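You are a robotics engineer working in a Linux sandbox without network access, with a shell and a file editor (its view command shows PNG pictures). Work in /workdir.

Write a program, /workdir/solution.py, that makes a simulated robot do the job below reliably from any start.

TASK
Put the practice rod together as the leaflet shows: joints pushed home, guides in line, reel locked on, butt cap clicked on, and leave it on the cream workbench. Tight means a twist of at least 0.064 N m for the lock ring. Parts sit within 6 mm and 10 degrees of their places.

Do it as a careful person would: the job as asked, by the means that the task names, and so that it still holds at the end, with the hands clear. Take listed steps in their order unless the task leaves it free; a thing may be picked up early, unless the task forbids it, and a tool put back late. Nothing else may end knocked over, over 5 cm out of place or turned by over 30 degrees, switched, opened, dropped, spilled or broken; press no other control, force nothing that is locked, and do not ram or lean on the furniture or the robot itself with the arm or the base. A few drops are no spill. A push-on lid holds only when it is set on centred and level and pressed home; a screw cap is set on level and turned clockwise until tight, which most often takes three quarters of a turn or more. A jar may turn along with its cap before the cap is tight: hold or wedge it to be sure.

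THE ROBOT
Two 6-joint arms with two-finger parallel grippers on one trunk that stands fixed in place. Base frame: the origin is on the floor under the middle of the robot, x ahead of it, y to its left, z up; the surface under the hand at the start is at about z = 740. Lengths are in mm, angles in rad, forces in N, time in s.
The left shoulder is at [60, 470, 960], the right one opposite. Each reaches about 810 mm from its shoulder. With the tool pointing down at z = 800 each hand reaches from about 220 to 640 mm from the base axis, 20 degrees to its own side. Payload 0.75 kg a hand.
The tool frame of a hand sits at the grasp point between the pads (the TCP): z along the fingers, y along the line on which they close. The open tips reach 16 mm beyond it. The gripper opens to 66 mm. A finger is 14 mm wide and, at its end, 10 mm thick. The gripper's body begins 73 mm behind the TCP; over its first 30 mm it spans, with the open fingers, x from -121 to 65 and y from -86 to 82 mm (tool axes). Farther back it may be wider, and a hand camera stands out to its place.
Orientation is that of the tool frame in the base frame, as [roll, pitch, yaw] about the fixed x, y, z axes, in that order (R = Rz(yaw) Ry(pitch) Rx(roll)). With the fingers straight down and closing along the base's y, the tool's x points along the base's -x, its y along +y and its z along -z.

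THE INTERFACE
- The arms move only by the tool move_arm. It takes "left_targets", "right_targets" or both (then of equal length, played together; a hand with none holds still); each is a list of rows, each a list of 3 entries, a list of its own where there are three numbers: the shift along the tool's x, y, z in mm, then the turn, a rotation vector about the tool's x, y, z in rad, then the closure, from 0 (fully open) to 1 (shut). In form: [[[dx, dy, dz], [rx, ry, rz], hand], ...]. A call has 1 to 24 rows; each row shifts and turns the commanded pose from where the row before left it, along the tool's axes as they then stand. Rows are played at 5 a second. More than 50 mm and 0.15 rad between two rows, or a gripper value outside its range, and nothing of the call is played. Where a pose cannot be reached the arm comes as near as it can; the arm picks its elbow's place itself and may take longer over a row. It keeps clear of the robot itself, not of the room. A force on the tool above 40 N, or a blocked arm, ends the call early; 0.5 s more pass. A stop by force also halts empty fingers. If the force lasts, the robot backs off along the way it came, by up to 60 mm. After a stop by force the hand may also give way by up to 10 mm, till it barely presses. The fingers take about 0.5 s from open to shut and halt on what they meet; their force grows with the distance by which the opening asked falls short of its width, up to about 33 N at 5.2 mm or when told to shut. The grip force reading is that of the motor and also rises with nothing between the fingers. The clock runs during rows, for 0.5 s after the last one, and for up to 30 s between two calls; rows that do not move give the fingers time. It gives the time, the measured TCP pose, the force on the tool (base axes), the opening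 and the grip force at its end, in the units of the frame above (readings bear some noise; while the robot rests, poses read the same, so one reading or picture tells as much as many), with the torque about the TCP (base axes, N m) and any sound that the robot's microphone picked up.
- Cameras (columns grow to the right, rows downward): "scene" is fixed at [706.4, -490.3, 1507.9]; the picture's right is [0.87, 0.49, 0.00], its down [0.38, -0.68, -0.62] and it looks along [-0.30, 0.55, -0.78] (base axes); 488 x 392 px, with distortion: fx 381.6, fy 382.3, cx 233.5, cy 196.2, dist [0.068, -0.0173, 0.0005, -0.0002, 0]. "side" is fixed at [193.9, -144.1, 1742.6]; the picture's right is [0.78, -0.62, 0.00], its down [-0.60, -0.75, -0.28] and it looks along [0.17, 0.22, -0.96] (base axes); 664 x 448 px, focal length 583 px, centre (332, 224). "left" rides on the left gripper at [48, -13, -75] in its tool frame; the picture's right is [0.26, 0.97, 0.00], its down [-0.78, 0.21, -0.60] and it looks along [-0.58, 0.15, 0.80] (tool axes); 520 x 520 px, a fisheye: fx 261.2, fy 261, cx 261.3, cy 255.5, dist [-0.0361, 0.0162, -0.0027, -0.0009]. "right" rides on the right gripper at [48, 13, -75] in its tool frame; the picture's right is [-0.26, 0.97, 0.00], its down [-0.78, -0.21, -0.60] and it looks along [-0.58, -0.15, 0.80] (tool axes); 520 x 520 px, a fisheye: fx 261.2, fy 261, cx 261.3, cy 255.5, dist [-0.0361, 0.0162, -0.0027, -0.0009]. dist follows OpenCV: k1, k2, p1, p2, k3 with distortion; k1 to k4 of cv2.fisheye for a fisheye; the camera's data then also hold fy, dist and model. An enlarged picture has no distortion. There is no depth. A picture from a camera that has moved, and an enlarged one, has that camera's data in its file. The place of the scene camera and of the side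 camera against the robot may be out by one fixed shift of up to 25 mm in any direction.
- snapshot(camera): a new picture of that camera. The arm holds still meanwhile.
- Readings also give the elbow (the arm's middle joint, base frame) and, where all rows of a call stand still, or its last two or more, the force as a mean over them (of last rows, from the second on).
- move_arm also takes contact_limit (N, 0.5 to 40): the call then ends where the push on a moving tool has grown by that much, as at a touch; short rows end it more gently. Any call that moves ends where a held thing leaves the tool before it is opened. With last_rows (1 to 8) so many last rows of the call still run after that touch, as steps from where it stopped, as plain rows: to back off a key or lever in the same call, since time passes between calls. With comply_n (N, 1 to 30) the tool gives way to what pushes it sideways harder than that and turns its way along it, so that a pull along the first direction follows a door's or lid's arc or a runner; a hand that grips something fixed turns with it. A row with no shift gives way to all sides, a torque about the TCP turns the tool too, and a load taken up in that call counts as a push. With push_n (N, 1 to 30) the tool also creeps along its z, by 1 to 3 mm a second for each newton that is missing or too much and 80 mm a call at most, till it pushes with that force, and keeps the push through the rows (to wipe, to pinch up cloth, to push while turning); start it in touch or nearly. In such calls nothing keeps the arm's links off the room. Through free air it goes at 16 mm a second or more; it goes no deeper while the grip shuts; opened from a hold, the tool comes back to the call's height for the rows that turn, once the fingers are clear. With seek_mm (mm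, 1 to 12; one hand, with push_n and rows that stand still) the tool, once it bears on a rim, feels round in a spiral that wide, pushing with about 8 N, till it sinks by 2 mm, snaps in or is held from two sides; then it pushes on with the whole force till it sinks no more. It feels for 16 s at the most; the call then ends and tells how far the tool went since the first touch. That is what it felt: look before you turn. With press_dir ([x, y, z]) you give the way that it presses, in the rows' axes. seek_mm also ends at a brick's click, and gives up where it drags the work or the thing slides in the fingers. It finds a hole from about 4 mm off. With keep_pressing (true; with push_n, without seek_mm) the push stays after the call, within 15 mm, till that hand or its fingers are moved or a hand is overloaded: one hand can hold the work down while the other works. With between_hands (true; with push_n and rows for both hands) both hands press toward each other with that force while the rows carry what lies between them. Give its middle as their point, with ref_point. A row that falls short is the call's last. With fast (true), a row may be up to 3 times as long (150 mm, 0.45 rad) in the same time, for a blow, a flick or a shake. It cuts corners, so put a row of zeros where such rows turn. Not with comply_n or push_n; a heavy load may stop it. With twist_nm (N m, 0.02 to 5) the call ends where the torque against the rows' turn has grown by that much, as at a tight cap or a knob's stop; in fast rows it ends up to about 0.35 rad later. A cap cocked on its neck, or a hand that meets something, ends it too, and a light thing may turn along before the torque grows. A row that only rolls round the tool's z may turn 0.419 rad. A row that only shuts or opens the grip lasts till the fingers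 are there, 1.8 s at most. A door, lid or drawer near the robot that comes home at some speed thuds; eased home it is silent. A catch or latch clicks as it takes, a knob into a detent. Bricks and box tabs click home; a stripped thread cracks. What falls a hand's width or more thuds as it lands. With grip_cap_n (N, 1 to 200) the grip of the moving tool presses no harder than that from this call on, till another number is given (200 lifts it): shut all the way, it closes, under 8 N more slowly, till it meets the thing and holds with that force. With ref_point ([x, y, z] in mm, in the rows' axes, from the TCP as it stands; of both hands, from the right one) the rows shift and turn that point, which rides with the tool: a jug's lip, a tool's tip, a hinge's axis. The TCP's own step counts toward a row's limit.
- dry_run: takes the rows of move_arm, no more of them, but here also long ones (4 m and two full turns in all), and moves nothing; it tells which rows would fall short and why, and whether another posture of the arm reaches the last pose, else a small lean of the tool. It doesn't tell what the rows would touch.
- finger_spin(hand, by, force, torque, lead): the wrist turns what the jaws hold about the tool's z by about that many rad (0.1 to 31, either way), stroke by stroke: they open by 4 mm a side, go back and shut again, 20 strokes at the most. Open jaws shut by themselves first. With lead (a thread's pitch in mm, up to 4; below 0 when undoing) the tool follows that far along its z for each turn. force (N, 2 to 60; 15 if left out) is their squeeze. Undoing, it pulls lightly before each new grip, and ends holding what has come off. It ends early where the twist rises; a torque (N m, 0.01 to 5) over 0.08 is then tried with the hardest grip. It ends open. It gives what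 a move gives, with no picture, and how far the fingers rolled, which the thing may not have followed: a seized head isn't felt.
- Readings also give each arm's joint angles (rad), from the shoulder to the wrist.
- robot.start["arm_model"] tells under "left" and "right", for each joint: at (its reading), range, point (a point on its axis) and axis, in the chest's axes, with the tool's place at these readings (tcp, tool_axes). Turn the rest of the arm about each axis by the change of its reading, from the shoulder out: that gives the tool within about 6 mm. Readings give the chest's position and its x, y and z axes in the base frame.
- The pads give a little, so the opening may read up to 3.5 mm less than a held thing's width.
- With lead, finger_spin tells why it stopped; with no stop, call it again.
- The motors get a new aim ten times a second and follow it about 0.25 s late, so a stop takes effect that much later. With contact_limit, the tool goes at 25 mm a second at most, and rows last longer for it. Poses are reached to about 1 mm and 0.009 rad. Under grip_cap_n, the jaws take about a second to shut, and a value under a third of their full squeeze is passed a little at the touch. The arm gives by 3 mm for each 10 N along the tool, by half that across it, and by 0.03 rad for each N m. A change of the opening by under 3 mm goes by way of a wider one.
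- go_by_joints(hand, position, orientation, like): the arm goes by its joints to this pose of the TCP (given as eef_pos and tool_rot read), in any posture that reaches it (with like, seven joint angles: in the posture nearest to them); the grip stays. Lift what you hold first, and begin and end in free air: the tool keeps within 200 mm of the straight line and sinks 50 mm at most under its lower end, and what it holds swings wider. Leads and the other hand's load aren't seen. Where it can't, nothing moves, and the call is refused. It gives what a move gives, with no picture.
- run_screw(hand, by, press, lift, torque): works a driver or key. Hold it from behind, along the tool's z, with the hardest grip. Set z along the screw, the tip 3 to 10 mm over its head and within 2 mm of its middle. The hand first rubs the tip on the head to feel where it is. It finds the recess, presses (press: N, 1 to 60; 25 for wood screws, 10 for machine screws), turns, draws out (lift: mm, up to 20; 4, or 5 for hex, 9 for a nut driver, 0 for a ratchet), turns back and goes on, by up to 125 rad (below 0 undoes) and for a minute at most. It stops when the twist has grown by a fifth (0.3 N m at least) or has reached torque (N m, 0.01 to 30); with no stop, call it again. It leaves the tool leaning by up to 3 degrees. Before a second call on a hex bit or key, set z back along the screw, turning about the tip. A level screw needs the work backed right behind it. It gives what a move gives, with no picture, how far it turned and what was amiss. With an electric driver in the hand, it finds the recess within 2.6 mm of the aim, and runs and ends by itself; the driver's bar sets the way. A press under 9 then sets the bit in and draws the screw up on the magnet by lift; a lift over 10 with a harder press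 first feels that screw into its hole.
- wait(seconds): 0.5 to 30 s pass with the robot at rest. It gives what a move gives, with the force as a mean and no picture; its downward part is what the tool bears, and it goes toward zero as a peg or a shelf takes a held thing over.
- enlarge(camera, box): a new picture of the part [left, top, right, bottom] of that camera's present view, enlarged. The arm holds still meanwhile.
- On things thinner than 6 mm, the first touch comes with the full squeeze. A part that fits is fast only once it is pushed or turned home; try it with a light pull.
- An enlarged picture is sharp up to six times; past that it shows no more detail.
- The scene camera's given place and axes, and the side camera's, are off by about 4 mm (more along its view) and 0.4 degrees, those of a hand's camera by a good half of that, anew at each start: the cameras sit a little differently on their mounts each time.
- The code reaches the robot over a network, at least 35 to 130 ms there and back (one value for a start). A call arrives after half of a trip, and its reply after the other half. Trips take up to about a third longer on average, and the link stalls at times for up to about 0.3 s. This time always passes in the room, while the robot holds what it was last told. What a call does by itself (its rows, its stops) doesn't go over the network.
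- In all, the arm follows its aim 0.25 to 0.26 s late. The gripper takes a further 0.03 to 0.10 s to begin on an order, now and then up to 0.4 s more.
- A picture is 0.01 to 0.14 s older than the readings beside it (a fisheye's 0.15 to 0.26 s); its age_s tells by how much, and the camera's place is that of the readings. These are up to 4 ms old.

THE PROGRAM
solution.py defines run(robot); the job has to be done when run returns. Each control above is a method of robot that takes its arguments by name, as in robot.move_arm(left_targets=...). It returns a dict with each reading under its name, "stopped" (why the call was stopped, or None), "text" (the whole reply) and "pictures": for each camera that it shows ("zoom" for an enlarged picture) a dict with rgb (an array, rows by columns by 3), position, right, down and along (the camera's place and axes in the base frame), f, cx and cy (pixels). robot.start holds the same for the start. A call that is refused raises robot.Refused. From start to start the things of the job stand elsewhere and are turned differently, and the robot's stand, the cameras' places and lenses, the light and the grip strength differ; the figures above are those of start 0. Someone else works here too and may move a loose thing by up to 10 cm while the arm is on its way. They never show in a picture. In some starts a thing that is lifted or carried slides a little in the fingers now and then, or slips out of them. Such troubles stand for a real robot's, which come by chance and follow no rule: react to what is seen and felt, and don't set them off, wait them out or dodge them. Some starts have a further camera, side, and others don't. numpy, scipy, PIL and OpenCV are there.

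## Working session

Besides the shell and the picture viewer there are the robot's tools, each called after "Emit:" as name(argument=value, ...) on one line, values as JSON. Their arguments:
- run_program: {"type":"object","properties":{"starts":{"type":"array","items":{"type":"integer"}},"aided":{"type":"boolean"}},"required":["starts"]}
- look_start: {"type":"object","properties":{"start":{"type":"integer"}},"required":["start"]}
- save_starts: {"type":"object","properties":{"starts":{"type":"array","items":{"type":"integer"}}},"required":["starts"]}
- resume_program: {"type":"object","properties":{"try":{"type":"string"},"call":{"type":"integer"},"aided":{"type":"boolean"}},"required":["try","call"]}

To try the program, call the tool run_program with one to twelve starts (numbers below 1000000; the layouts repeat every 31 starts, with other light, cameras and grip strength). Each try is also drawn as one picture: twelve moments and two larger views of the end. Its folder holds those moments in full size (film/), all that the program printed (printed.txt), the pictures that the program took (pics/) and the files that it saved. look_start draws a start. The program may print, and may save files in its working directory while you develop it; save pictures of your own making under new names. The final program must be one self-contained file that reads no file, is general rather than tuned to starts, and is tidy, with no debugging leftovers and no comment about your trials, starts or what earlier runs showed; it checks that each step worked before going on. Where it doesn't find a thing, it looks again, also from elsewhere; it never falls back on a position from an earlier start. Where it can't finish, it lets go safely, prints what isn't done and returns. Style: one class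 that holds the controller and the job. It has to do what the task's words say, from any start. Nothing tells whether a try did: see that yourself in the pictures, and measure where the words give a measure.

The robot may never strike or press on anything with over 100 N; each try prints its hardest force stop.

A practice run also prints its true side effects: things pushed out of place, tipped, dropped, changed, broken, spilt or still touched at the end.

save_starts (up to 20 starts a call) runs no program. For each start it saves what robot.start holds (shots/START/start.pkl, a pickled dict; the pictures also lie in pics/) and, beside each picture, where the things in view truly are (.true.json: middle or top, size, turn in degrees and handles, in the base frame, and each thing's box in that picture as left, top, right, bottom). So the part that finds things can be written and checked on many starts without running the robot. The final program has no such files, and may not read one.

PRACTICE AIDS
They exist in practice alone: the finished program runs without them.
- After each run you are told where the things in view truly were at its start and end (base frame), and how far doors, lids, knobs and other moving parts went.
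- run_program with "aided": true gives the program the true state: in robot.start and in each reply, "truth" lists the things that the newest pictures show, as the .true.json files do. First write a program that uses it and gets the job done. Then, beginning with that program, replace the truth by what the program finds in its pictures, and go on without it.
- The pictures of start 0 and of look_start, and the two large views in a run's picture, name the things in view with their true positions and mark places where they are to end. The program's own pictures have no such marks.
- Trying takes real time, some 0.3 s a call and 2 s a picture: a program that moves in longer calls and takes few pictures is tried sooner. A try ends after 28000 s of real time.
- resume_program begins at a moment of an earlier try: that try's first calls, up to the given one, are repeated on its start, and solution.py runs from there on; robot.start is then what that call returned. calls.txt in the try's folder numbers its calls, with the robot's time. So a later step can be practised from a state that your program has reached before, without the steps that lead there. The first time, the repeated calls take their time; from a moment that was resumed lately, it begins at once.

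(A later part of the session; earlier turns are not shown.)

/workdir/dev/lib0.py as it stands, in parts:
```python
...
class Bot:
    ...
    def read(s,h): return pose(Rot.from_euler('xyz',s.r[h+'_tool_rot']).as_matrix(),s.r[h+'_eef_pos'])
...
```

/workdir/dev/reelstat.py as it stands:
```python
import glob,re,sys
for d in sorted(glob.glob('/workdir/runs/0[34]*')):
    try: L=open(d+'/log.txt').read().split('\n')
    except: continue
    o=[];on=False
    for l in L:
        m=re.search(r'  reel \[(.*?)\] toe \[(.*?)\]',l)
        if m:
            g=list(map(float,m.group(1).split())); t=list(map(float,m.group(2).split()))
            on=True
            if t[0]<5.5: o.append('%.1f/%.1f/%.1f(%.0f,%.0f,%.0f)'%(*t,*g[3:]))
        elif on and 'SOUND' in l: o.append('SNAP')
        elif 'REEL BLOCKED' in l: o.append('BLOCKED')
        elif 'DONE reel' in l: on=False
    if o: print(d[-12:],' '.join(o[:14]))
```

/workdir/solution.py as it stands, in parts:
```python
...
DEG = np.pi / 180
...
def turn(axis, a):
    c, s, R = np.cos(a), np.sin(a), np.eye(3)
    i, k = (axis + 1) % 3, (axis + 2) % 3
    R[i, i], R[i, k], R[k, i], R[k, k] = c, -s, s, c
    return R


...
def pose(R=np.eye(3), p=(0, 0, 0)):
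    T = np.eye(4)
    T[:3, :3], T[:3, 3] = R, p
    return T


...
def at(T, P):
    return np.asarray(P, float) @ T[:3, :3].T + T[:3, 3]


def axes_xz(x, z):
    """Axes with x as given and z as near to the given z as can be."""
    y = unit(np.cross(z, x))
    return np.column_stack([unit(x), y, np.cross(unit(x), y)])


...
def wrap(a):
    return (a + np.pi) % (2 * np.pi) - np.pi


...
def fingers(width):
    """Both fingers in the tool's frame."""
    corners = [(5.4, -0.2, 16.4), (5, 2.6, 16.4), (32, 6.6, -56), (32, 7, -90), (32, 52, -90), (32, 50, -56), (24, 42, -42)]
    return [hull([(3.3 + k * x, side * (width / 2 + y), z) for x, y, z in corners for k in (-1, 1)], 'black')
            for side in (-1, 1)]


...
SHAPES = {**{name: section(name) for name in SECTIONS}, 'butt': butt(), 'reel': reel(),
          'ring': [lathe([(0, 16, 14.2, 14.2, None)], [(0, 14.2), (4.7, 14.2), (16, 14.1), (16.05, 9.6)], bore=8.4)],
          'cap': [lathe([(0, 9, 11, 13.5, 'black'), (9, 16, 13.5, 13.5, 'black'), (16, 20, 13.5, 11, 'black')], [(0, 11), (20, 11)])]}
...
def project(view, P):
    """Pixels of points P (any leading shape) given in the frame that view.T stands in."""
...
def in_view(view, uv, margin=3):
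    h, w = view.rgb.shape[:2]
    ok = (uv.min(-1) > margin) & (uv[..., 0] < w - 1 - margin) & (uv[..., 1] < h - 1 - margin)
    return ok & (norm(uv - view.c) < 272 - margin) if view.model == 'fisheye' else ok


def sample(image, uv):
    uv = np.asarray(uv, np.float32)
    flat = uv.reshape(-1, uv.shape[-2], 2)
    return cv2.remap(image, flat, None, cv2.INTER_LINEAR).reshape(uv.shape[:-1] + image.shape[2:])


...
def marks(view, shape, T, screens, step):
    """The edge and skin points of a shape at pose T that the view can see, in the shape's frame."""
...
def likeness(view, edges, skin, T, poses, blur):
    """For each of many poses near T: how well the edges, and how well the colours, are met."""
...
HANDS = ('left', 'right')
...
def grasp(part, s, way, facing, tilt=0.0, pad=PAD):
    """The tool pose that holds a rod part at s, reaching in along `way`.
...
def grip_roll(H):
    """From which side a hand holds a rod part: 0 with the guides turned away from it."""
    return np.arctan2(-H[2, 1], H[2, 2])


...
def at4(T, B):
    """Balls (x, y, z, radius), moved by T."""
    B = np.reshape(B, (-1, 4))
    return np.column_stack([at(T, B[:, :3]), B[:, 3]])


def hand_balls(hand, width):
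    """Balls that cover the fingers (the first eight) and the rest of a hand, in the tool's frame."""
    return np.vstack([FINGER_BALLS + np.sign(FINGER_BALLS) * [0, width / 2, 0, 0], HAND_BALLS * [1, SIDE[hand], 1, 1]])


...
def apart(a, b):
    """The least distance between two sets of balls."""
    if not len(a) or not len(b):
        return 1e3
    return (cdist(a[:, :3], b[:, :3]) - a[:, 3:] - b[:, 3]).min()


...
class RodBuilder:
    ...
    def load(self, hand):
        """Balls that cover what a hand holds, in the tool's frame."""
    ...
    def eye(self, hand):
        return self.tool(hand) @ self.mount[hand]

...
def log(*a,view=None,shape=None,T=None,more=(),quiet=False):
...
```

View /workdir/v/s1.png

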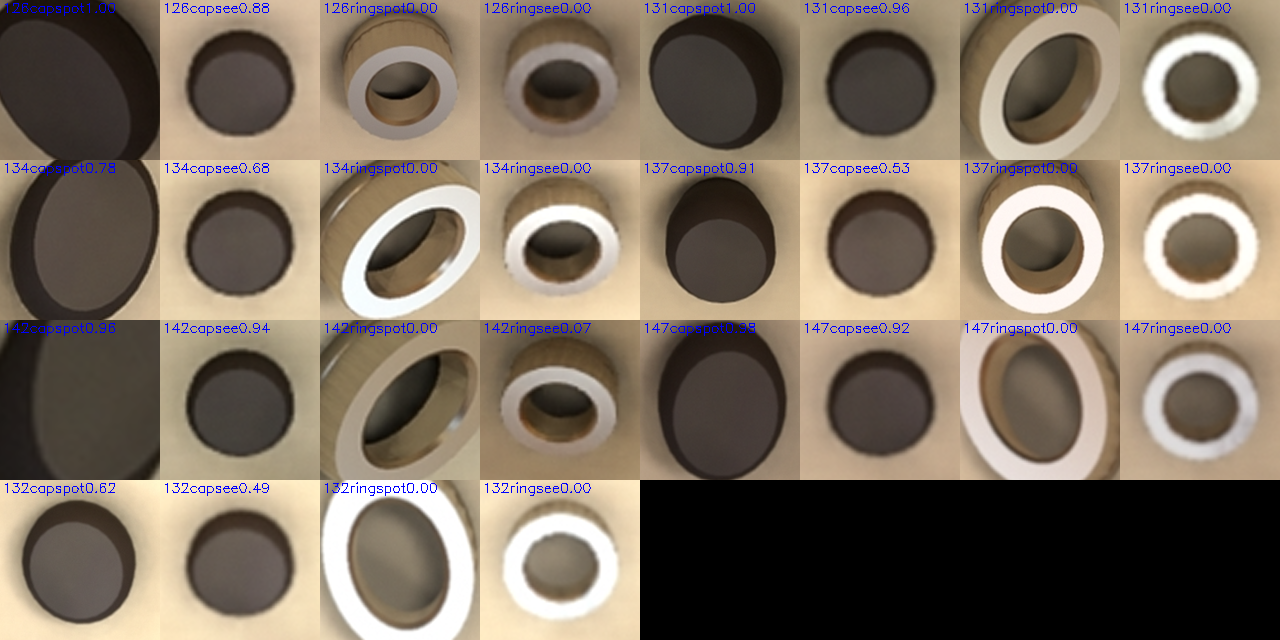

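```bash
cd /workdir/dev; cat > t_cap.py <<'E'
import pickle,cv2,numpy as np,re,glob
exec(open('/workdir/solution.py').read())
def ratio(v,T):
    a=np.linspace(0,2*np.pi,40,endpoint=False); C=np.column_stack([0*a,np.cos(a),np.sin(a)])
    out=[]
    P=[np.vstack([17*X+11*C,8*X+13*C]),22*C]
    thing,bench=(sample(v.rgb,uv[in_view(v,uv)][None])[0,:,1] if in_view(v,uv).any() else np.array([np.nan]) for uv in (project(v,at(T,p)) for p in P))
    return np.median(thing)/np.percentile(bench,70)
R={}
for r in sorted(glob.glob('/workdir/runs/04[3-8]*')):
    L=open(r+'/log.txt').read().split('\n')
    for name in ('cap','ring'):
      for kind in ('spot','see'):
        ks=[i for i,l in enumerate(L) if re.search(kind+r' \w+ '+name,l) and 'band' in L[i+1] ]
        for i in ks[:6]:
            d=pickle.load(open(r+'/d%03d.pkl'%int(re.search(r'\[(\d+)\]',L[i]).group(1)),'rb')); v=Bag(**d); v.rgb=v.rgb.astype(np.float32)
            R.setdefault((name,kind),[]).append((round(float(ratio(v,d['fitT'])),2),r[-3:],float(L[i+1].split()[-1])))
for k,v in R.items():
    v.sort(); print(k,len(v),v[:7],'...',v[-7:])
E
python3 t_cap.py; cd ..; awk '$1>690 && $1<800' runs/048_start147/log.txt | grep -E "hold|stage|SETB|PICK|before|OVER" | cut -c1-190 | head -12; grep -E "PICK right butt|hold right butt|before clos" -A0 runs/048_start147/log.txt | awk '$1>670' | cut -c1-170 | grep -v "before" | head -3
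```

```text
('cap', 'spot') 51 [(0.2, 't74', 1.0), (0.21, '110', 0.96), (0.21, '112', 0.99), (0.21, '137', 0.89), (0.21, 't48', 0.82), (0.22, '105', 0.88), (0.22, '113', 0.99)] ... [(0.28, '132', 0.76), (0.28, '134', 0.91), (0.28, '139', 0.44), (0.29, '132', 0.53), (0.29, '132', 0.56), (0.29, '132', 0.67), (0.29, '142', 0.96)]
('cap', 'see') 72 [(0.2, 't94', 0.87), (0.2, 't99', 0.95), (0.21, '105', 0.9), (0.21, 't63', 1.0), (0.21, 't78', 1.0), (0.22, '135', 0.87), (0.23, 't63', 0.84)] ... [(0.36, '132', 0.5), (0.36, '137', 0.53), (0.37, '132', 0.36), (0.37, '137', 0.43), (0.37, '137', 0.48), (0.37, '137', 0.48), (0.38, '137', 0.46)]
('ring', 'spot') 31 [(0.59, 't89', 0.09), (0.66, '105', 0.04), (0.7, 't74', 0.06), (0.71, '102', 0.0), (0.71, 't48', 0.0), (0.72, '110', 0.02), (0.76, '113', 0.0)] ... [(1.38, '112', 0.0), (1.38, '117', 0.0), (1.38, '137', 0.0), (1.46, '137', 0.0), (1.46, '149', 0.0), (1.48, '129', 0.0), (1.51, '135', 0.0)]
('ring', 'see') 73 [(0.46, 't63', 0.48), (0.47, 't94', 0.01), (0.48, 't63', 0.19), (0.52, 't63', 0.17), (0.62, '135', 0.09), (0.63, '139', 0.01), (0.63, 't48', 0.01)] ... [(1.41, 't89', 0.0), (1.42, '149', 0.0), (1.42, 't89', 0.0), (1.49, '110', 0.0), (1.53, '149', 0.0), (1.55, '131', 0.0), (1.56, '110', 0.01)]
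 696.0 [132] hold right butt 1.04 0.85 212 at [63.13  0.77  0.25] off [ 0.13 -0.39 -0.71] dir [-0.98  0.02 -0.19] g -100.01 w 16.80
 696.0  stage 1000000.89 [ 0.28 -0.22 -1.38 -0.08  0.04 -0.1  -0.14] [-1.24  0.75  1.31 -1.68 -1.15  1.15] None
 696.0  SETBACK 1 there is no room for both hands stage < join < step < attempt
 696.0 [133] hold left white 1.09 0.60 80 at [156.44   0.17   0.79] off [-0.18  0.33  0.71] dir [0.97 0.   0.25] g -167.78 w 7.00
 696.0 [134] hold right butt 1.06 0.87 212 at [63.11  0.82  0.23] off [ 0.13 -0.38 -0.75] dir [-0.98  0.02 -0.18] g -100.10 w 16.80
 696.0  stage 1000002.37 [ 0.81  0.07  0.05 -1.17  0.81 -1.53 -0.16] None [0.59 0.89 1.58 2.02 1.29 0.86]
 696.0  SETBACK 2 there is no room for both hands stage < join < step < attempt
 696.0 [135] hold left white 1.09 0.59 83 at [156.39   0.09   1.45] off [-0.32  0.43  1.35] dir [0.97 0.   0.23] g -166.29 w 7.00
 696.0 [136] hold right butt 1.07 0.88 211 at [63.12  0.9   0.2 ] off [ 0.14 -0.36 -0.84] dir [-0.98  0.02 -0.18] g -100.35 w 16.80
 696.0  stage 147.81 [-2.57 -0.73  0.1   1.03  2.4   1.18 -1.03] [-0.79  0.74  1.12 -1.4   1.67  2.4 ] [0.57 0.76 1.51 1.11 1.69 1.08]
 696.0  SETBACK 3 there is no room for both hands stage < join < step < attempt
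 696.0 [137] hold left white 1.10 0.58 81 at [156.4    0.05   1.49] off [-0.35  0.42  1.39] dir [0.97 0.   0.24] g -165.37 w 7.00
 696.0 [132] hold right butt 1.04 0.85 212 at [63.13  0.77  0.25] off [ 0.13 -0.39 -0.71] dir [-0.98  0.02 -0.19] g -100.01 w 16.80
 696.0 [134] hold right butt 1.06 0.87 212 at [63.11  0.82  0.23] off [ 0.13 -0.38 -0.75] dir [-0.98  0.02 -0.18] g -100.10 w 16.80
 696.0 [136] hold right butt 1.07 0.88 211 at [63.12  0.9   0.2 ] off [ 0.14 -0.36 -0.84] dir [-0.98  0.02 -0.18] g -100.35 w 16.80
```

```bash
cd /workdir; for r in runs/04[78]*; do echo -n "${r##*_} "; awk '/DONE butt/{d=1} /PICK right butt/{p=1; printf "| pick "} /hold left white/{w=$0; sub(/.* g /,"",w); sub(/ w.*/,"",w)} /hold right butt/{g=$0; sub(/.* g /,"",g); sub(/ w.*/,"",g); if(p&&!e&&(g-last>8||last-g>8||last=="")) printf "%d ", g; last=g; if(d) e=1} / stage /{if(p&&!d) printf "(%.0f) ", ($3>999?999:$3)} END{printf " white %d\n", w}' $r/log.txt; done; grep -E "spot.*butt|see right butt" runs/048_start147/log.txt | cut -c1-140 | head
```

```text
start105 | pick 46 | pick 92 (4) 161 (4)  white -176
start110 | pick 105 | pick 71 (5) -175 (4) (10) (9)  white -178
start112 | pick 102 | pick (5) 116 (8)  white -179
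start113 | pick -11 | pick -22 (9) 80 (3) 94  white -175
start117 | pick 86 (4)  white -172
start89 | pick 29 (6) -70 (19) 59 (11) 115 (9)  white -178
start94 | pick 92 (5)  white -170
start99 | pick 101 (6) | pick  white -166
start126 | pick 93 (5)  white -169
start129 | pick 16 (7) -77 (8) 117 (13)  white -171
start131 | pick 90 (4)  white -169
start132 | pick 87 (5)  white -168
start134 | pick 83 (5)  white -168
start135 | pick 96 (5)  white -167
start137 | pick 36 | pick 65 (5)  white -170
start139 | pick -32 (6) 80 (8) 89  white -176
start142 | pick -179 (5) 5 (6) -80 (8) 57 (6) 89 (6) (2) | pick (7)  white -168
start145 | pick 84 (6)  white -166
start147 | pick -100 (999) (1) (999) (2) (148) (3) (999) (4) (3) (3) | pick (999) (5) (999) (6) (999) (7) (999) (8) (3) (3) | pick (999) (9) (999) (10) (999) (11) (999) (12) (7) (3) | pick -76 (22) 147 (5)  white 178
start149 | pick 2 (6) 92 (6)  white -169
 136.0 [16] spot right butt 0.91 [558.4  -15.89 761.29] butt 1.05 0.74
 679.3 [129] see right butt 1.02 0.87 262 [ 0.4   1.33  0.26  0.54 -2.21  0.06]
 682.2 [130] see right butt 1.00 0.90 285 [-0.89  0.   -1.13 -0.14  0.15  0.12]
 684.6 [131] see right butt 0.99 0.90 285 [ 1.04 -0.34  0.77 -0.1  -0.14 -0.1 ]
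 761.0 [144] see right butt 1.11 0.95 238 [ 4.89  1.51 -2.96 -1.02  4.78  0.06]
 820.4 [153] see right butt 1.06 0.93 248 [-0.38 -2.27 -1.27 -0.81  1.53  0.02]
 823.1 [154] see right butt 0.98 0.96 285 [ 0.05  1.22 -1.3   0.22  0.83 -0.12]
 877.9 [167] see right butt 1.06 0.93 236 [-2.3   0.52  1.63  0.07  2.99 -0.02]
 933.3 [176] see right butt 1.07 0.92 245 [-0.76 -0.16 -1.14  0.    2.64  0.07]
 936.0 [177] see right butt 1.00 0.95 285 [ 0.13 -0.29 -0.67  0.19  0.59  0.02]
```

```bash
cd /workdir/dev; cat > t_h4.py <<'E'
import pickle,sys,glob,re,time,os
os.environ['OMP_NUM_THREADS']='1'
exec(open('/workdir/solution.py').read())
from common import sheet
rolls=np.arange(-180,180,5)*DEG
def sc(view,T,screens):
    met=np.zeros(len(rolls)); body,hood=SHAPES['butt'][:2],SHAPES['butt'][2:]
    for i,roll in enumerate(rolls):
        M=T@pose(turn(0,roll)); e,k=marks(view,hood,M,screens+[(M,body)],1)
        met[i]=likeness(view,e,k,M,M[None],1)[0,0]*min(1,e[:,6].sum()/15)
    return met
ims=[]
for r in sorted(glob.glob('/workdir/runs/04[78]*'))[int(sys.argv[1])::2]:
    L=open(r+'/log.txt').read().split('\n')
    p=[i for i,l in enumerate(L) if 'PICK right butt' in l][0]
    sp=[l for l in L[:p] if re.search(r'spot \w+ butt',l)][-1]
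    se=[l for l in L[p:p+30] if 'see right butt' in l][:2]+[l for l in L[p:p+40] if 'hold right butt' in l][:1]
    o=[]
    for l in [sp]+se:
        d=pickle.load(open(r+'/d%03d.pkl'%int(re.search(r'\[(\d+)\]',l).group(1)),'rb')); v=Bag(**d); v.rgb=v.rgb.astype(np.float32); v.maps={}
        T=d['fitT']; T=pose(axes_xz(T[:3,0],-Z),T[:3,3])
        m=sc(v,T,[(d['tools'][h],fingers(d['width'][h])) for h in HANDS]); k=m.argmax()
        o.append('%4.0f(%.2f/%.2f)'%(-rolls[k]/DEG,m[k],m[abs(wrap(rolls-rolls[k]))>.6].max()))
    print(r[-8:],*o,flush=True)
E
(python3 t_h4.py 0 > /tmp/o0 &) ; python3 t_h4.py 1 > /tmp/o1; sleep 8; sort /tmp/o0 /tmp/o1
```

```text
_start89   20(0.22/0.21)   90(0.23/0.17)   90(0.25/0.14)   95(0.26/0.13)
_start94   90(0.26/0.19)   90(0.10/0.04)   80(0.14/0.12)   80(0.16/0.15)
_start99   90(0.24/0.18)   90(0.18/0.11)   85(0.17/0.16) -125(0.25/0.20)
start105   15(0.27/0.25)   85(0.28/0.22)   90(0.21/0.19)   90(0.29/0.17)
start110   85(0.23/0.20)   90(0.40/0.18)   85(0.38/0.17)  100(0.23/0.15)
start112   90(0.25/0.22)   90(0.38/0.19)   90(0.35/0.13)   95(0.44/0.21)
start113   90(0.27/0.27)   85(0.32/0.17)   85(0.25/0.23)   90(0.33/0.22)
start117  150(0.13/0.12)   90(0.11/0.06)   80(0.17/0.09)   90(0.20/0.09)
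start126   85(0.18/0.13)   90(0.14/0.10)   80(0.15/0.08) -165(0.20/0.17)
start129  -70(0.13/0.12)   90(0.21/0.15)   85(0.21/0.17)   95(0.38/0.20)
start131   85(0.28/0.23)   90(0.16/0.09)  -35(0.12/0.10)  -40(0.14/0.14)
start132  140(0.12/0.12)   90(0.10/0.07)  -40(0.16/0.12)   85(0.20/0.10)
start134  150(0.22/0.22)   85(0.10/0.08)  -35(0.10/0.09)  180(0.28/0.19)
start135   90(0.27/0.19)   90(0.15/0.05)   85(0.16/0.13)   80(0.19/0.14)
start137   10(0.29/0.23)   90(0.38/0.19)   90(0.39/0.16)   90(0.41/0.19)
start139   90(0.26/0.13)   90(0.16/0.10)   90(0.21/0.15)   80(0.21/0.15)
start142  155(0.21/0.16)   90(0.12/0.06)   80(0.14/0.10) -140(0.19/0.18)
start145   90(0.17/0.13)   90(0.16/0.08)  -30(0.12/0.09)   85(0.20/0.08)
start147   95(0.19/0.17)   90(0.12/0.08)   90(0.16/0.10)   75(0.16/0.10)
start149  155(0.25/0.24)   90(0.15/0.10)   80(0.13/0.09)   80(0.18/0.11)
```

```bash
cd /workdir; awk '$1>1030 && $1<1060' runs/048_start132/log.txt | grep -E "roll|hold|ring|SETB" | cut -c1-150 | sed 's/ off \[.*dir/ dir/' | tail -9; echo; awk '$1>1300 && $1<1349' runs/048_start132/log.txt | grep -E "see|hold|OVER|before|SETB" | cut -c1-150; echo;  awk '$1>335 && $1<385' runs/048_start142/log.txt | grep -E "see|hold|PICK|before|SETB|lower|off|spot" | cut -c1-150 | head -14; echo; awk '$1>855 && $1<900' runs/048_start139/log.txt | grep -E "see|hold|PICK|before|SETB|TROU|OVER" | cut -c1-150; grep -E "see.*ring|SETB.*ring" -A0 runs/048_start13[57]/log.txt | cut -c14-150 | head -12
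```

```text
1030.9 [213]    ring 250.30 250.55 0.94 0.93 0.97
1033.7 [214]    ring 250.47 250.58 0.93 0.91 0.96
1036.3 [215]    ring 250.54 250.65 0.92 0.90 0.95
1040.7     roll -2.12 -2.55 False Mz 0.044
1040.7 [216]    ring 250.61 250.64 0.91 0.87 0.92
1049.9     roll 5.30 0.28 True Mz 0.001
1049.9 [217] hold left butt 0.87 0.32 494 at [131.22  -0.83  -1.61] dir [0.91 0.02 0.41] g -30.54 w 23.70
1055.6  SETBACK 1 the rod turns along with the lock ring before that is tight tighten_ring < fit_ring < step < attempt
1057.7 [218] hold left butt 0.91 0.37 512 at [130.37  -0.99  -1.81] dir [0.83 0.   0.56] g -30.71 w 23.40

1311.9  OVER right butt 74.47 90.00
1326.5 [286] hold left butt 0.89 0.36 476 at [129.42  -0.7   -1.92] off [-1.17  0.07  1.68] dir [ 0.82 -0.02  0.57] g -18.64 w 23.80
1336.8 [287] see right butt 0.89 0.49 539 [-0.31 -3.35  3.02 -0.19 -0.8   0.48]
1341.6 [288] see right butt 0.89 0.48 540 [-1.27  0.37 -1.33  0.27  0.31 -0.65]
1345.7     before closing [81.72 34.48 -1.9 ] g 93.60
1347.5  SETBACK 5 the right hand missed the butt part take < hand_over < step < attempt

 343.5 [64] see left green 1.07 0.70 172 [0.2  1.09 0.47 0.43 0.06 0.1 ]
 346.1 [65] see left green 1.08 0.75 202 [ 0.12 -1.15  0.4   0.22 -0.12 -0.24]
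 346.1     off [ -2.32   0.81 -25.13]
 348.5     lower 14.28 12.70
 349.7     before closing [ 49.67 -15.24  -2.97] g -90.88
 351.2  SETBACK 1 the left hand missed the green part take < pick < step < attempt
 354.6 [66] hold right yellow 1.10 0.68 48 at [154.07  -0.86  -0.53] off [ 0.19 -0.57 -0.81] dir [0.97 0.   0.23] g 155.99 w 4.20
 360.4 [68] spot left green 0.96 [551.08 168.19 763.83] green 1.09 0.65
 360.4  PICK left green [551.08 168.19 763.83] cost 0.00 z [ 0.03 -0.36 -0.93]
 370.0 [69] see left green 1.09 0.69 171 [-0.34 -2.21  2.15  0.98  1.6   0.49]
 372.6 [70] see left green 1.07 0.77 199 [0.21 0.14 0.37 0.09 0.36 0.11]
 372.6     off [  1.64   4.82 -21.62]
 375.0     lower 8.00 7.40
 376.2     lower 7.84 11.20

 857.1     before closing [135.97   1.15   0.15] g -45.63
 863.6 [187] hold left butt 0.87 0.34 316 at [136.46   0.59   0.58] off [ 0.22  0.01 -0.8 ] dir [0.96 0.01 0.26] g -46.52 w 24.40
 863.6  PICK right reel [536.76  45.37 760.3 ] cost 31.20 z [ 0.46  0.2  -0.87]
 867.2  TROUBLE left butt w 26.20 f 0.00
 880.2 [188] see right reel 1.02 0.52 270 [ 2.5   3.5   2.11  0.47 -0.43  0.13]
 882.9 [189] see right reel 1.02 0.54 277 [ 0.44  0.22 -0.65 -0.27 -0.06 -0.03]
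 885.1 [190] see right reel 1.02 0.54 277 [-1.68  0.84  0.24 -0.07  0.11  0.08]
 887.8     before closing [ 1.21  2.34 43.5 ] g 114.77
 892.1 [191] hold right reel 1.01 0.48 281 at [ 0.42  2.95 43.91] off [ 1.61  0.23 -0.32] dir [-0.43  0.87 -0.24] g 115.03 w 60.40
 899.1 [192] hold left butt 0.83 0.29 305 at [111.52   1.16   0.97] off [ 0.38  0.19 -1.45] dir [0.97 0.   0.25] g -57.40 w 22.50
t135/log.txt: 857.4 [154] see right ring 0.84 0.00 86 [84.71 25.48  3.2  -1.05  1.41  0.01]

t135/log.txt: 864.6 [156] see right ring 0.85 0.00 85 [85.04 25.65  3.19 -0.97  1.23  0.01]

t135/log.txt: 872.0 [158] see right ring 0.65 0.00 90 [78.37 24.74  7.3   0.49 -9.05 -0.09]

t135/log.txt: 879.1 [160] see right ring 0.66 0.00 89 [78.92 24.06  6.93  0.32 -8.51 -0.09]

t135/log.txt: 951.7 [170] see right ring 0.36 0.00 101 [61.35 24.5  26.03  3.13 -0.48  0.02]
t135/log.txt: 951.7  SETBACK 5 the ring part is not where it was see < pick < step < attempt

t135/log.txt: 962.3 [175] see right ring 0.91 0.00 114 [ 1.81  2.16  1.53 -0.13  0.04  0.  ]
```

```bash
cd /workdir; awk '$1>1300 && $1<1430' runs/048_start132/log.txt | grep -E "stage|resid|NO WAY" | cut -c1-150 | head -14; for r in runs/04[78]*; do echo -n "${r##*_}:"; grep -B1 -A5 "OVER right butt" $r/log.txt | grep -E "stage|hold left" | head -2 | awk '/stage/{printf "c%.0f ",$3} /hold/{d=$0; sub(/.*dir \[/,"",d); sub(/\].*/,"",d); split(d,a," "); g=$0; sub(/.* g /,"",g); sub(/ w.*/,"",g); printf "sw%s g%d", a[3],g}'; grep "before closing" $r/log.txt | tail -1 | cut -c26-60; done; cd dev; python3 - <<'E'
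exec(open('/workdir/solution.py').read())
for sw in (15,25,35):
  for g in (-45,-20):
    Hg=grasp(np.eye(4),130,turn(0,g*DEG)@Z,1,sw*DEG); print('swing',sw,'g',g,grip_roll(inv(Hg))/DEG,inv(Hg)[:3,0],end=' ')
    for s,tilt,roll in ((75,5,90),(75,20,90),(62,5,90),(62,20,90),(75,5,110),(75,20,110)):
        G=grasp(np.eye(4),s,turn(0,roll*DEG)@Z,-1,tilt*DEG)
        print('%5.0f'%apart(at4(Hg,hand_balls('left',20))[8:],at4(G,hand_balls('right',20))[8:]),'/%3.0f'%apart(at4(Hg,hand_balls('left',24)),at4(G,hand_balls('right',50))),end='')
    print()
E
```

```text
1302.2     residual right [-0.93  0.2  -1.76 -0.59  0.31 -0.02]
1306.1     residual right [-0.17 -0.12  2.2  -0.15 -0.19  0.19]
1311.9     residual right [ 2.29 -1.31 -0.58 -0.05  0.37  0.35]
1311.9  stage 9.58 [-2.11 -0.17  0.86 -0.31 -0.19 -0.49  0.12] [-0.83  0.33  1.57 -1.03  0.96  1.49] [0.62 0.86 1.04 1.62 1.95 1.29]
1326.5     residual left [-2.69 -4.72 12.73 -1.96  0.13 -0.08]
1336.8     residual right [ 3.31 -0.75 -2.   -0.15 -0.41 -0.71]
1359.7     residual right [ 3.16 -1.44  2.9  -0.44 -0.62  0.07]
1365.1     residual right [-0.15  0.67 -1.65 -0.39  0.43  0.18]
1368.7     residual right [ 1.25  1.9   0.19 -0.18 -0.19 -0.09]
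1374.3     residual right [ 1.39  1.79 -0.67 -0.4   0.04 -0.01]
1377.7     residual right [-0.44 -1.72  1.68 -0.14 -0.06  0.11]
1382.9     residual right [ 0.88  1.72 -0.63 -0.26 -0.2   0.25]
1382.9  stage 5.34 [-1.71  1.58  1.19  0.28  0.01 -0.31  1.23] [-0.58  0.3   1.51 -0.86  1.5   1.86] [0.76 0.71 1.16 1.7  1.34 1.2 ]
1388.9     residual left [-2.75 -3.69  7.48 -1.19  0.36 -0.03]
start105:c10  [85.84 -1.82  3.29] g 89.51
start110:c10 sw0.25 g-31 [76.12 -0.4   1.55] g 89.81
start112:c11 sw0.27 g-30 [78.63  1.88 -0.87] g 91.29
start113: [70.83 -1.66 -0.7 ] g -22.07
start117:c3 c11  [80.44 -0.84 -0.75] g 91.49
start89:c11 sw0.25 g-41 [78.3  -0.12  1.3 ] g 90.21
start94:c11 sw0.31 g-27 [80.26 -0.98 -1.04] g 91.79
start99:c3 sw0.02 g-42 [79.75 -0.55 -0.89] g 90.42
start126:c12 sw0.23 g-17 [80.47  1.02 -1.4 ] g 90.66
start129:c9 sw0.27 g-31 [76.07 -1.82 -0.54] g 90.52
start131:c11 sw0.28 g-31 [77.11  1.15  0.17] g 89.71
start132:c10 sw0.57 g-18 [81.72 34.48 -1.9 ] g 93.60
start134:c11 sw0.15 g-37 [79.63  0.12  1.04] g 90.99
start135:sw0.27 g-48c4  [82.02  0.17  0.46] g 89.89
start137:c7 sw0.33 g-40 [135.52  -1.58   1.25] g -49.46
start139:c1 sw0.24 g-36 [82.03  0.11 -1.48] g 91.15
start142:c10 sw0.21 g-32 [81.17 -0.86  0.01] g 89.45
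start145:c11 sw0.26 g-31 [80.72  0.98  2.84] g 90.02
start147:c11  [75.54  0.3  -3.44] g 90.64
start149:c11 sw0.25 g-33 [77.17 -0.27  0.17] g 91.40
swing 15 g -45 -45.0 [ 0.97 -0.    0.26]    69 / 15   62 / 10   71 / 24   62 / 18   99 / 21   92 / 19
swing 15 g -20 -19.999999999999996 [ 0.97 -0.    0.26]    27 /  1   20 /-10   30 / 10   20 / -2   61 / 12   54 /  7
swing 25 g -45 -44.99999999999999 [ 0.91 -0.    0.42]    62 /  7   59 /  2   63 / 16   57 / 10   89 / 15   88 / 13
swing 25 g -20 -19.999999999999996 [0.91 0.   0.42]    20 / -7   19 /-16   22 /  2   16 / -9   54 /  4   51 / -1
swing 35 g -45 -44.99999999999999 [ 0.82 -0.    0.57]    55 / -1   55 / -5   54 /  7   51 /  1   71 /  6   82 /  5
swing 35 g -20 -19.999999999999996 [ 0.82 -0.    0.57]    15 /-16   18 /-21   14 / -5   12 /-16   47 / -4   47 / -9
```

```bash
cd /workdir; for r in runs/048*; do echo -n "${r##*_}: "; awk '/DONE ring/{exit} /   ring [0-9]/{s=$5} /  roll [0-9]/{m=$NF; b=$3; st=$5} /hold left butt/{g=$0; sub(/.* g /,"",g); sub(/ w.*/,"",g); if(m!=""){a[++n]=sprintf("%s%s:%s/%+.0f",b,(st=="True"?"!":""),m,g-lg); m=""}; lg=g} END{printf "seen %s ", s; for(i=(n>5?n-4:1);i<=n;i++) printf "%s ", a[i]; print ""}' $r/log.txt; done; grep -h "hood" runs/048*/log.txt | awk '{printf "%s ", $NF}'; echo; cd dev; python3 reelstat.py | grep 048 | cut -c1-150
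```

```text
start126: seen 245.82 0.22:-0.095/+0 0.22:-0.068/-0 0.22:-0.162/+0 0.22:-0.334/+2 0.22:-0.259/+10 
start129: seen 244.85 0.22:-0.061/+0 0.22:-0.040/-0 0.22:-0.157/+0 0.22:-0.206/+1 0.22:-0.330/+9 
start131: seen 245.79 0.22:-0.052/+0 0.22:-0.101/+0 0.22:-0.085/+0 0.22:-0.160/+0 0.22:-0.399/+8 
start132: seen 245.68 0.22:-0.014/-1 0.22:-0.089/-0 0.22:-0.108/-0 0.22:-0.178/+0 0.22:-0.297/+11 
start134: seen 245.75 0.22:-0.036/-7 0.22:-0.156/+5 0.22:-0.166/+0 0.22:-0.302/-0 0.22:-0.131/+13 
start135: seen 245.84 0.22:-0.025/+0 0.22:-0.086/+0 0.22:-0.125/+0 0.22:-0.132/-2 0.22:-0.131/+7 
start137: seen 245.76 0.22:-0.042/+0 0.22:-0.013/-0 0.22:-0.089/+0 0.22:-0.139/-0 0.22:-0.149/+6 
start139: seen 245.87 0.22:0.017/+0 0.22:-0.077/-0 0.22:-0.100/+0 0.22:-0.118/+1 0.22:-0.147/+6 
start142: seen 245.81 0.22:-0.029/+0 0.22:-0.094/-0 0.22:-0.120/+0 0.22:-0.195/+0 0.22:-0.121/+13 
start145: seen 245.85 0.22:-0.055/+0 0.22:-0.083/-0 0.22:-0.150/+0 0.22:-0.257/+2 0.22:-0.367/+9 
start147: seen 245.78 0.22:-0.023/-0 0.22:-0.084/+0 0.22:-0.135/-1 0.22:-0.130/-0 0.22:-0.135/+8 
start149: seen 245.75 0.22:-0.010/+0 0.22:0.001/+1 0.22:-0.082/+0 0.22:-0.095/-1 0.22:-0.246/+10 
-0.27 -0.71 -0.61 -0.60 -0.03 2.15 -0.16 -0.33 -19.98 0.21 0.02 -0.04 0.15 
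048_start126 4.3/1.5/-0.1(-1,-0,-0) 1.3/1.6/-0.0(-0,-0,-1) SNAP
048_start129 2.2/0.7/0.0(-0,-0,1) 0.7/0.8/-0.1(-0,-1,1) 0.8/1.6/0.0(-0,-1,1) -0.1/0.7/-0.6(-0,-1,0) SNAP
048_start131 1.6/0.8/-0.1(-1,-0,1) 0.6/0.5/-0.1(-1,-1,1) SNAP
048_start132 3.7/1.6/-0.1(-0,-0,0) 0.7/0.9/-0.2(-1,-1,0) SNAP
048_start134 4.0/2.1/0.1(0,0,-1) 2.1/1.5/0.0(0,-0,-1) SNAP
048_start135 4.7/1.4/0.1(0,-0,-0) 1.0/0.8/-0.0(-0,-0,0) SNAP
048_start137 3.8/-0.1/-0.0(-0,-1,0) 3.8/-0.5/0.0(-0,-1,-1) 3.8/-0.4/0.1(-0,-1,-1) BLOCKED 3.7/2.1/-0.1(-0,-1,1) 0.6/0.9/-0.1(-0,-1,0) SNAP
048_start139 3.1/1.2/-0.9(-0,-1,1) 3.0/0.8/-0.9(-0,-2,1) 3.1/0.6/-0.9(-0,-2,1) SNAP
048_start142 2.3/1.3/-0.1(-0,-0,1) 0.7/0.5/-0.1(-0,-0,1) SNAP
048_start145 2.3/2.9/0.0(1,-0,0) 0.8/0.5/-0.1(-1,-0,0) SNAP
048_start147 2.0/0.4/-0.0(-1,0,0) 0.5/0.1/-0.1(-1,-0,1) SNAP
048_start149 1.9/0.3/-0.3(-0,-0,0) 0.7/0.7/-0.0(-0,-0,-0) SNAP
```

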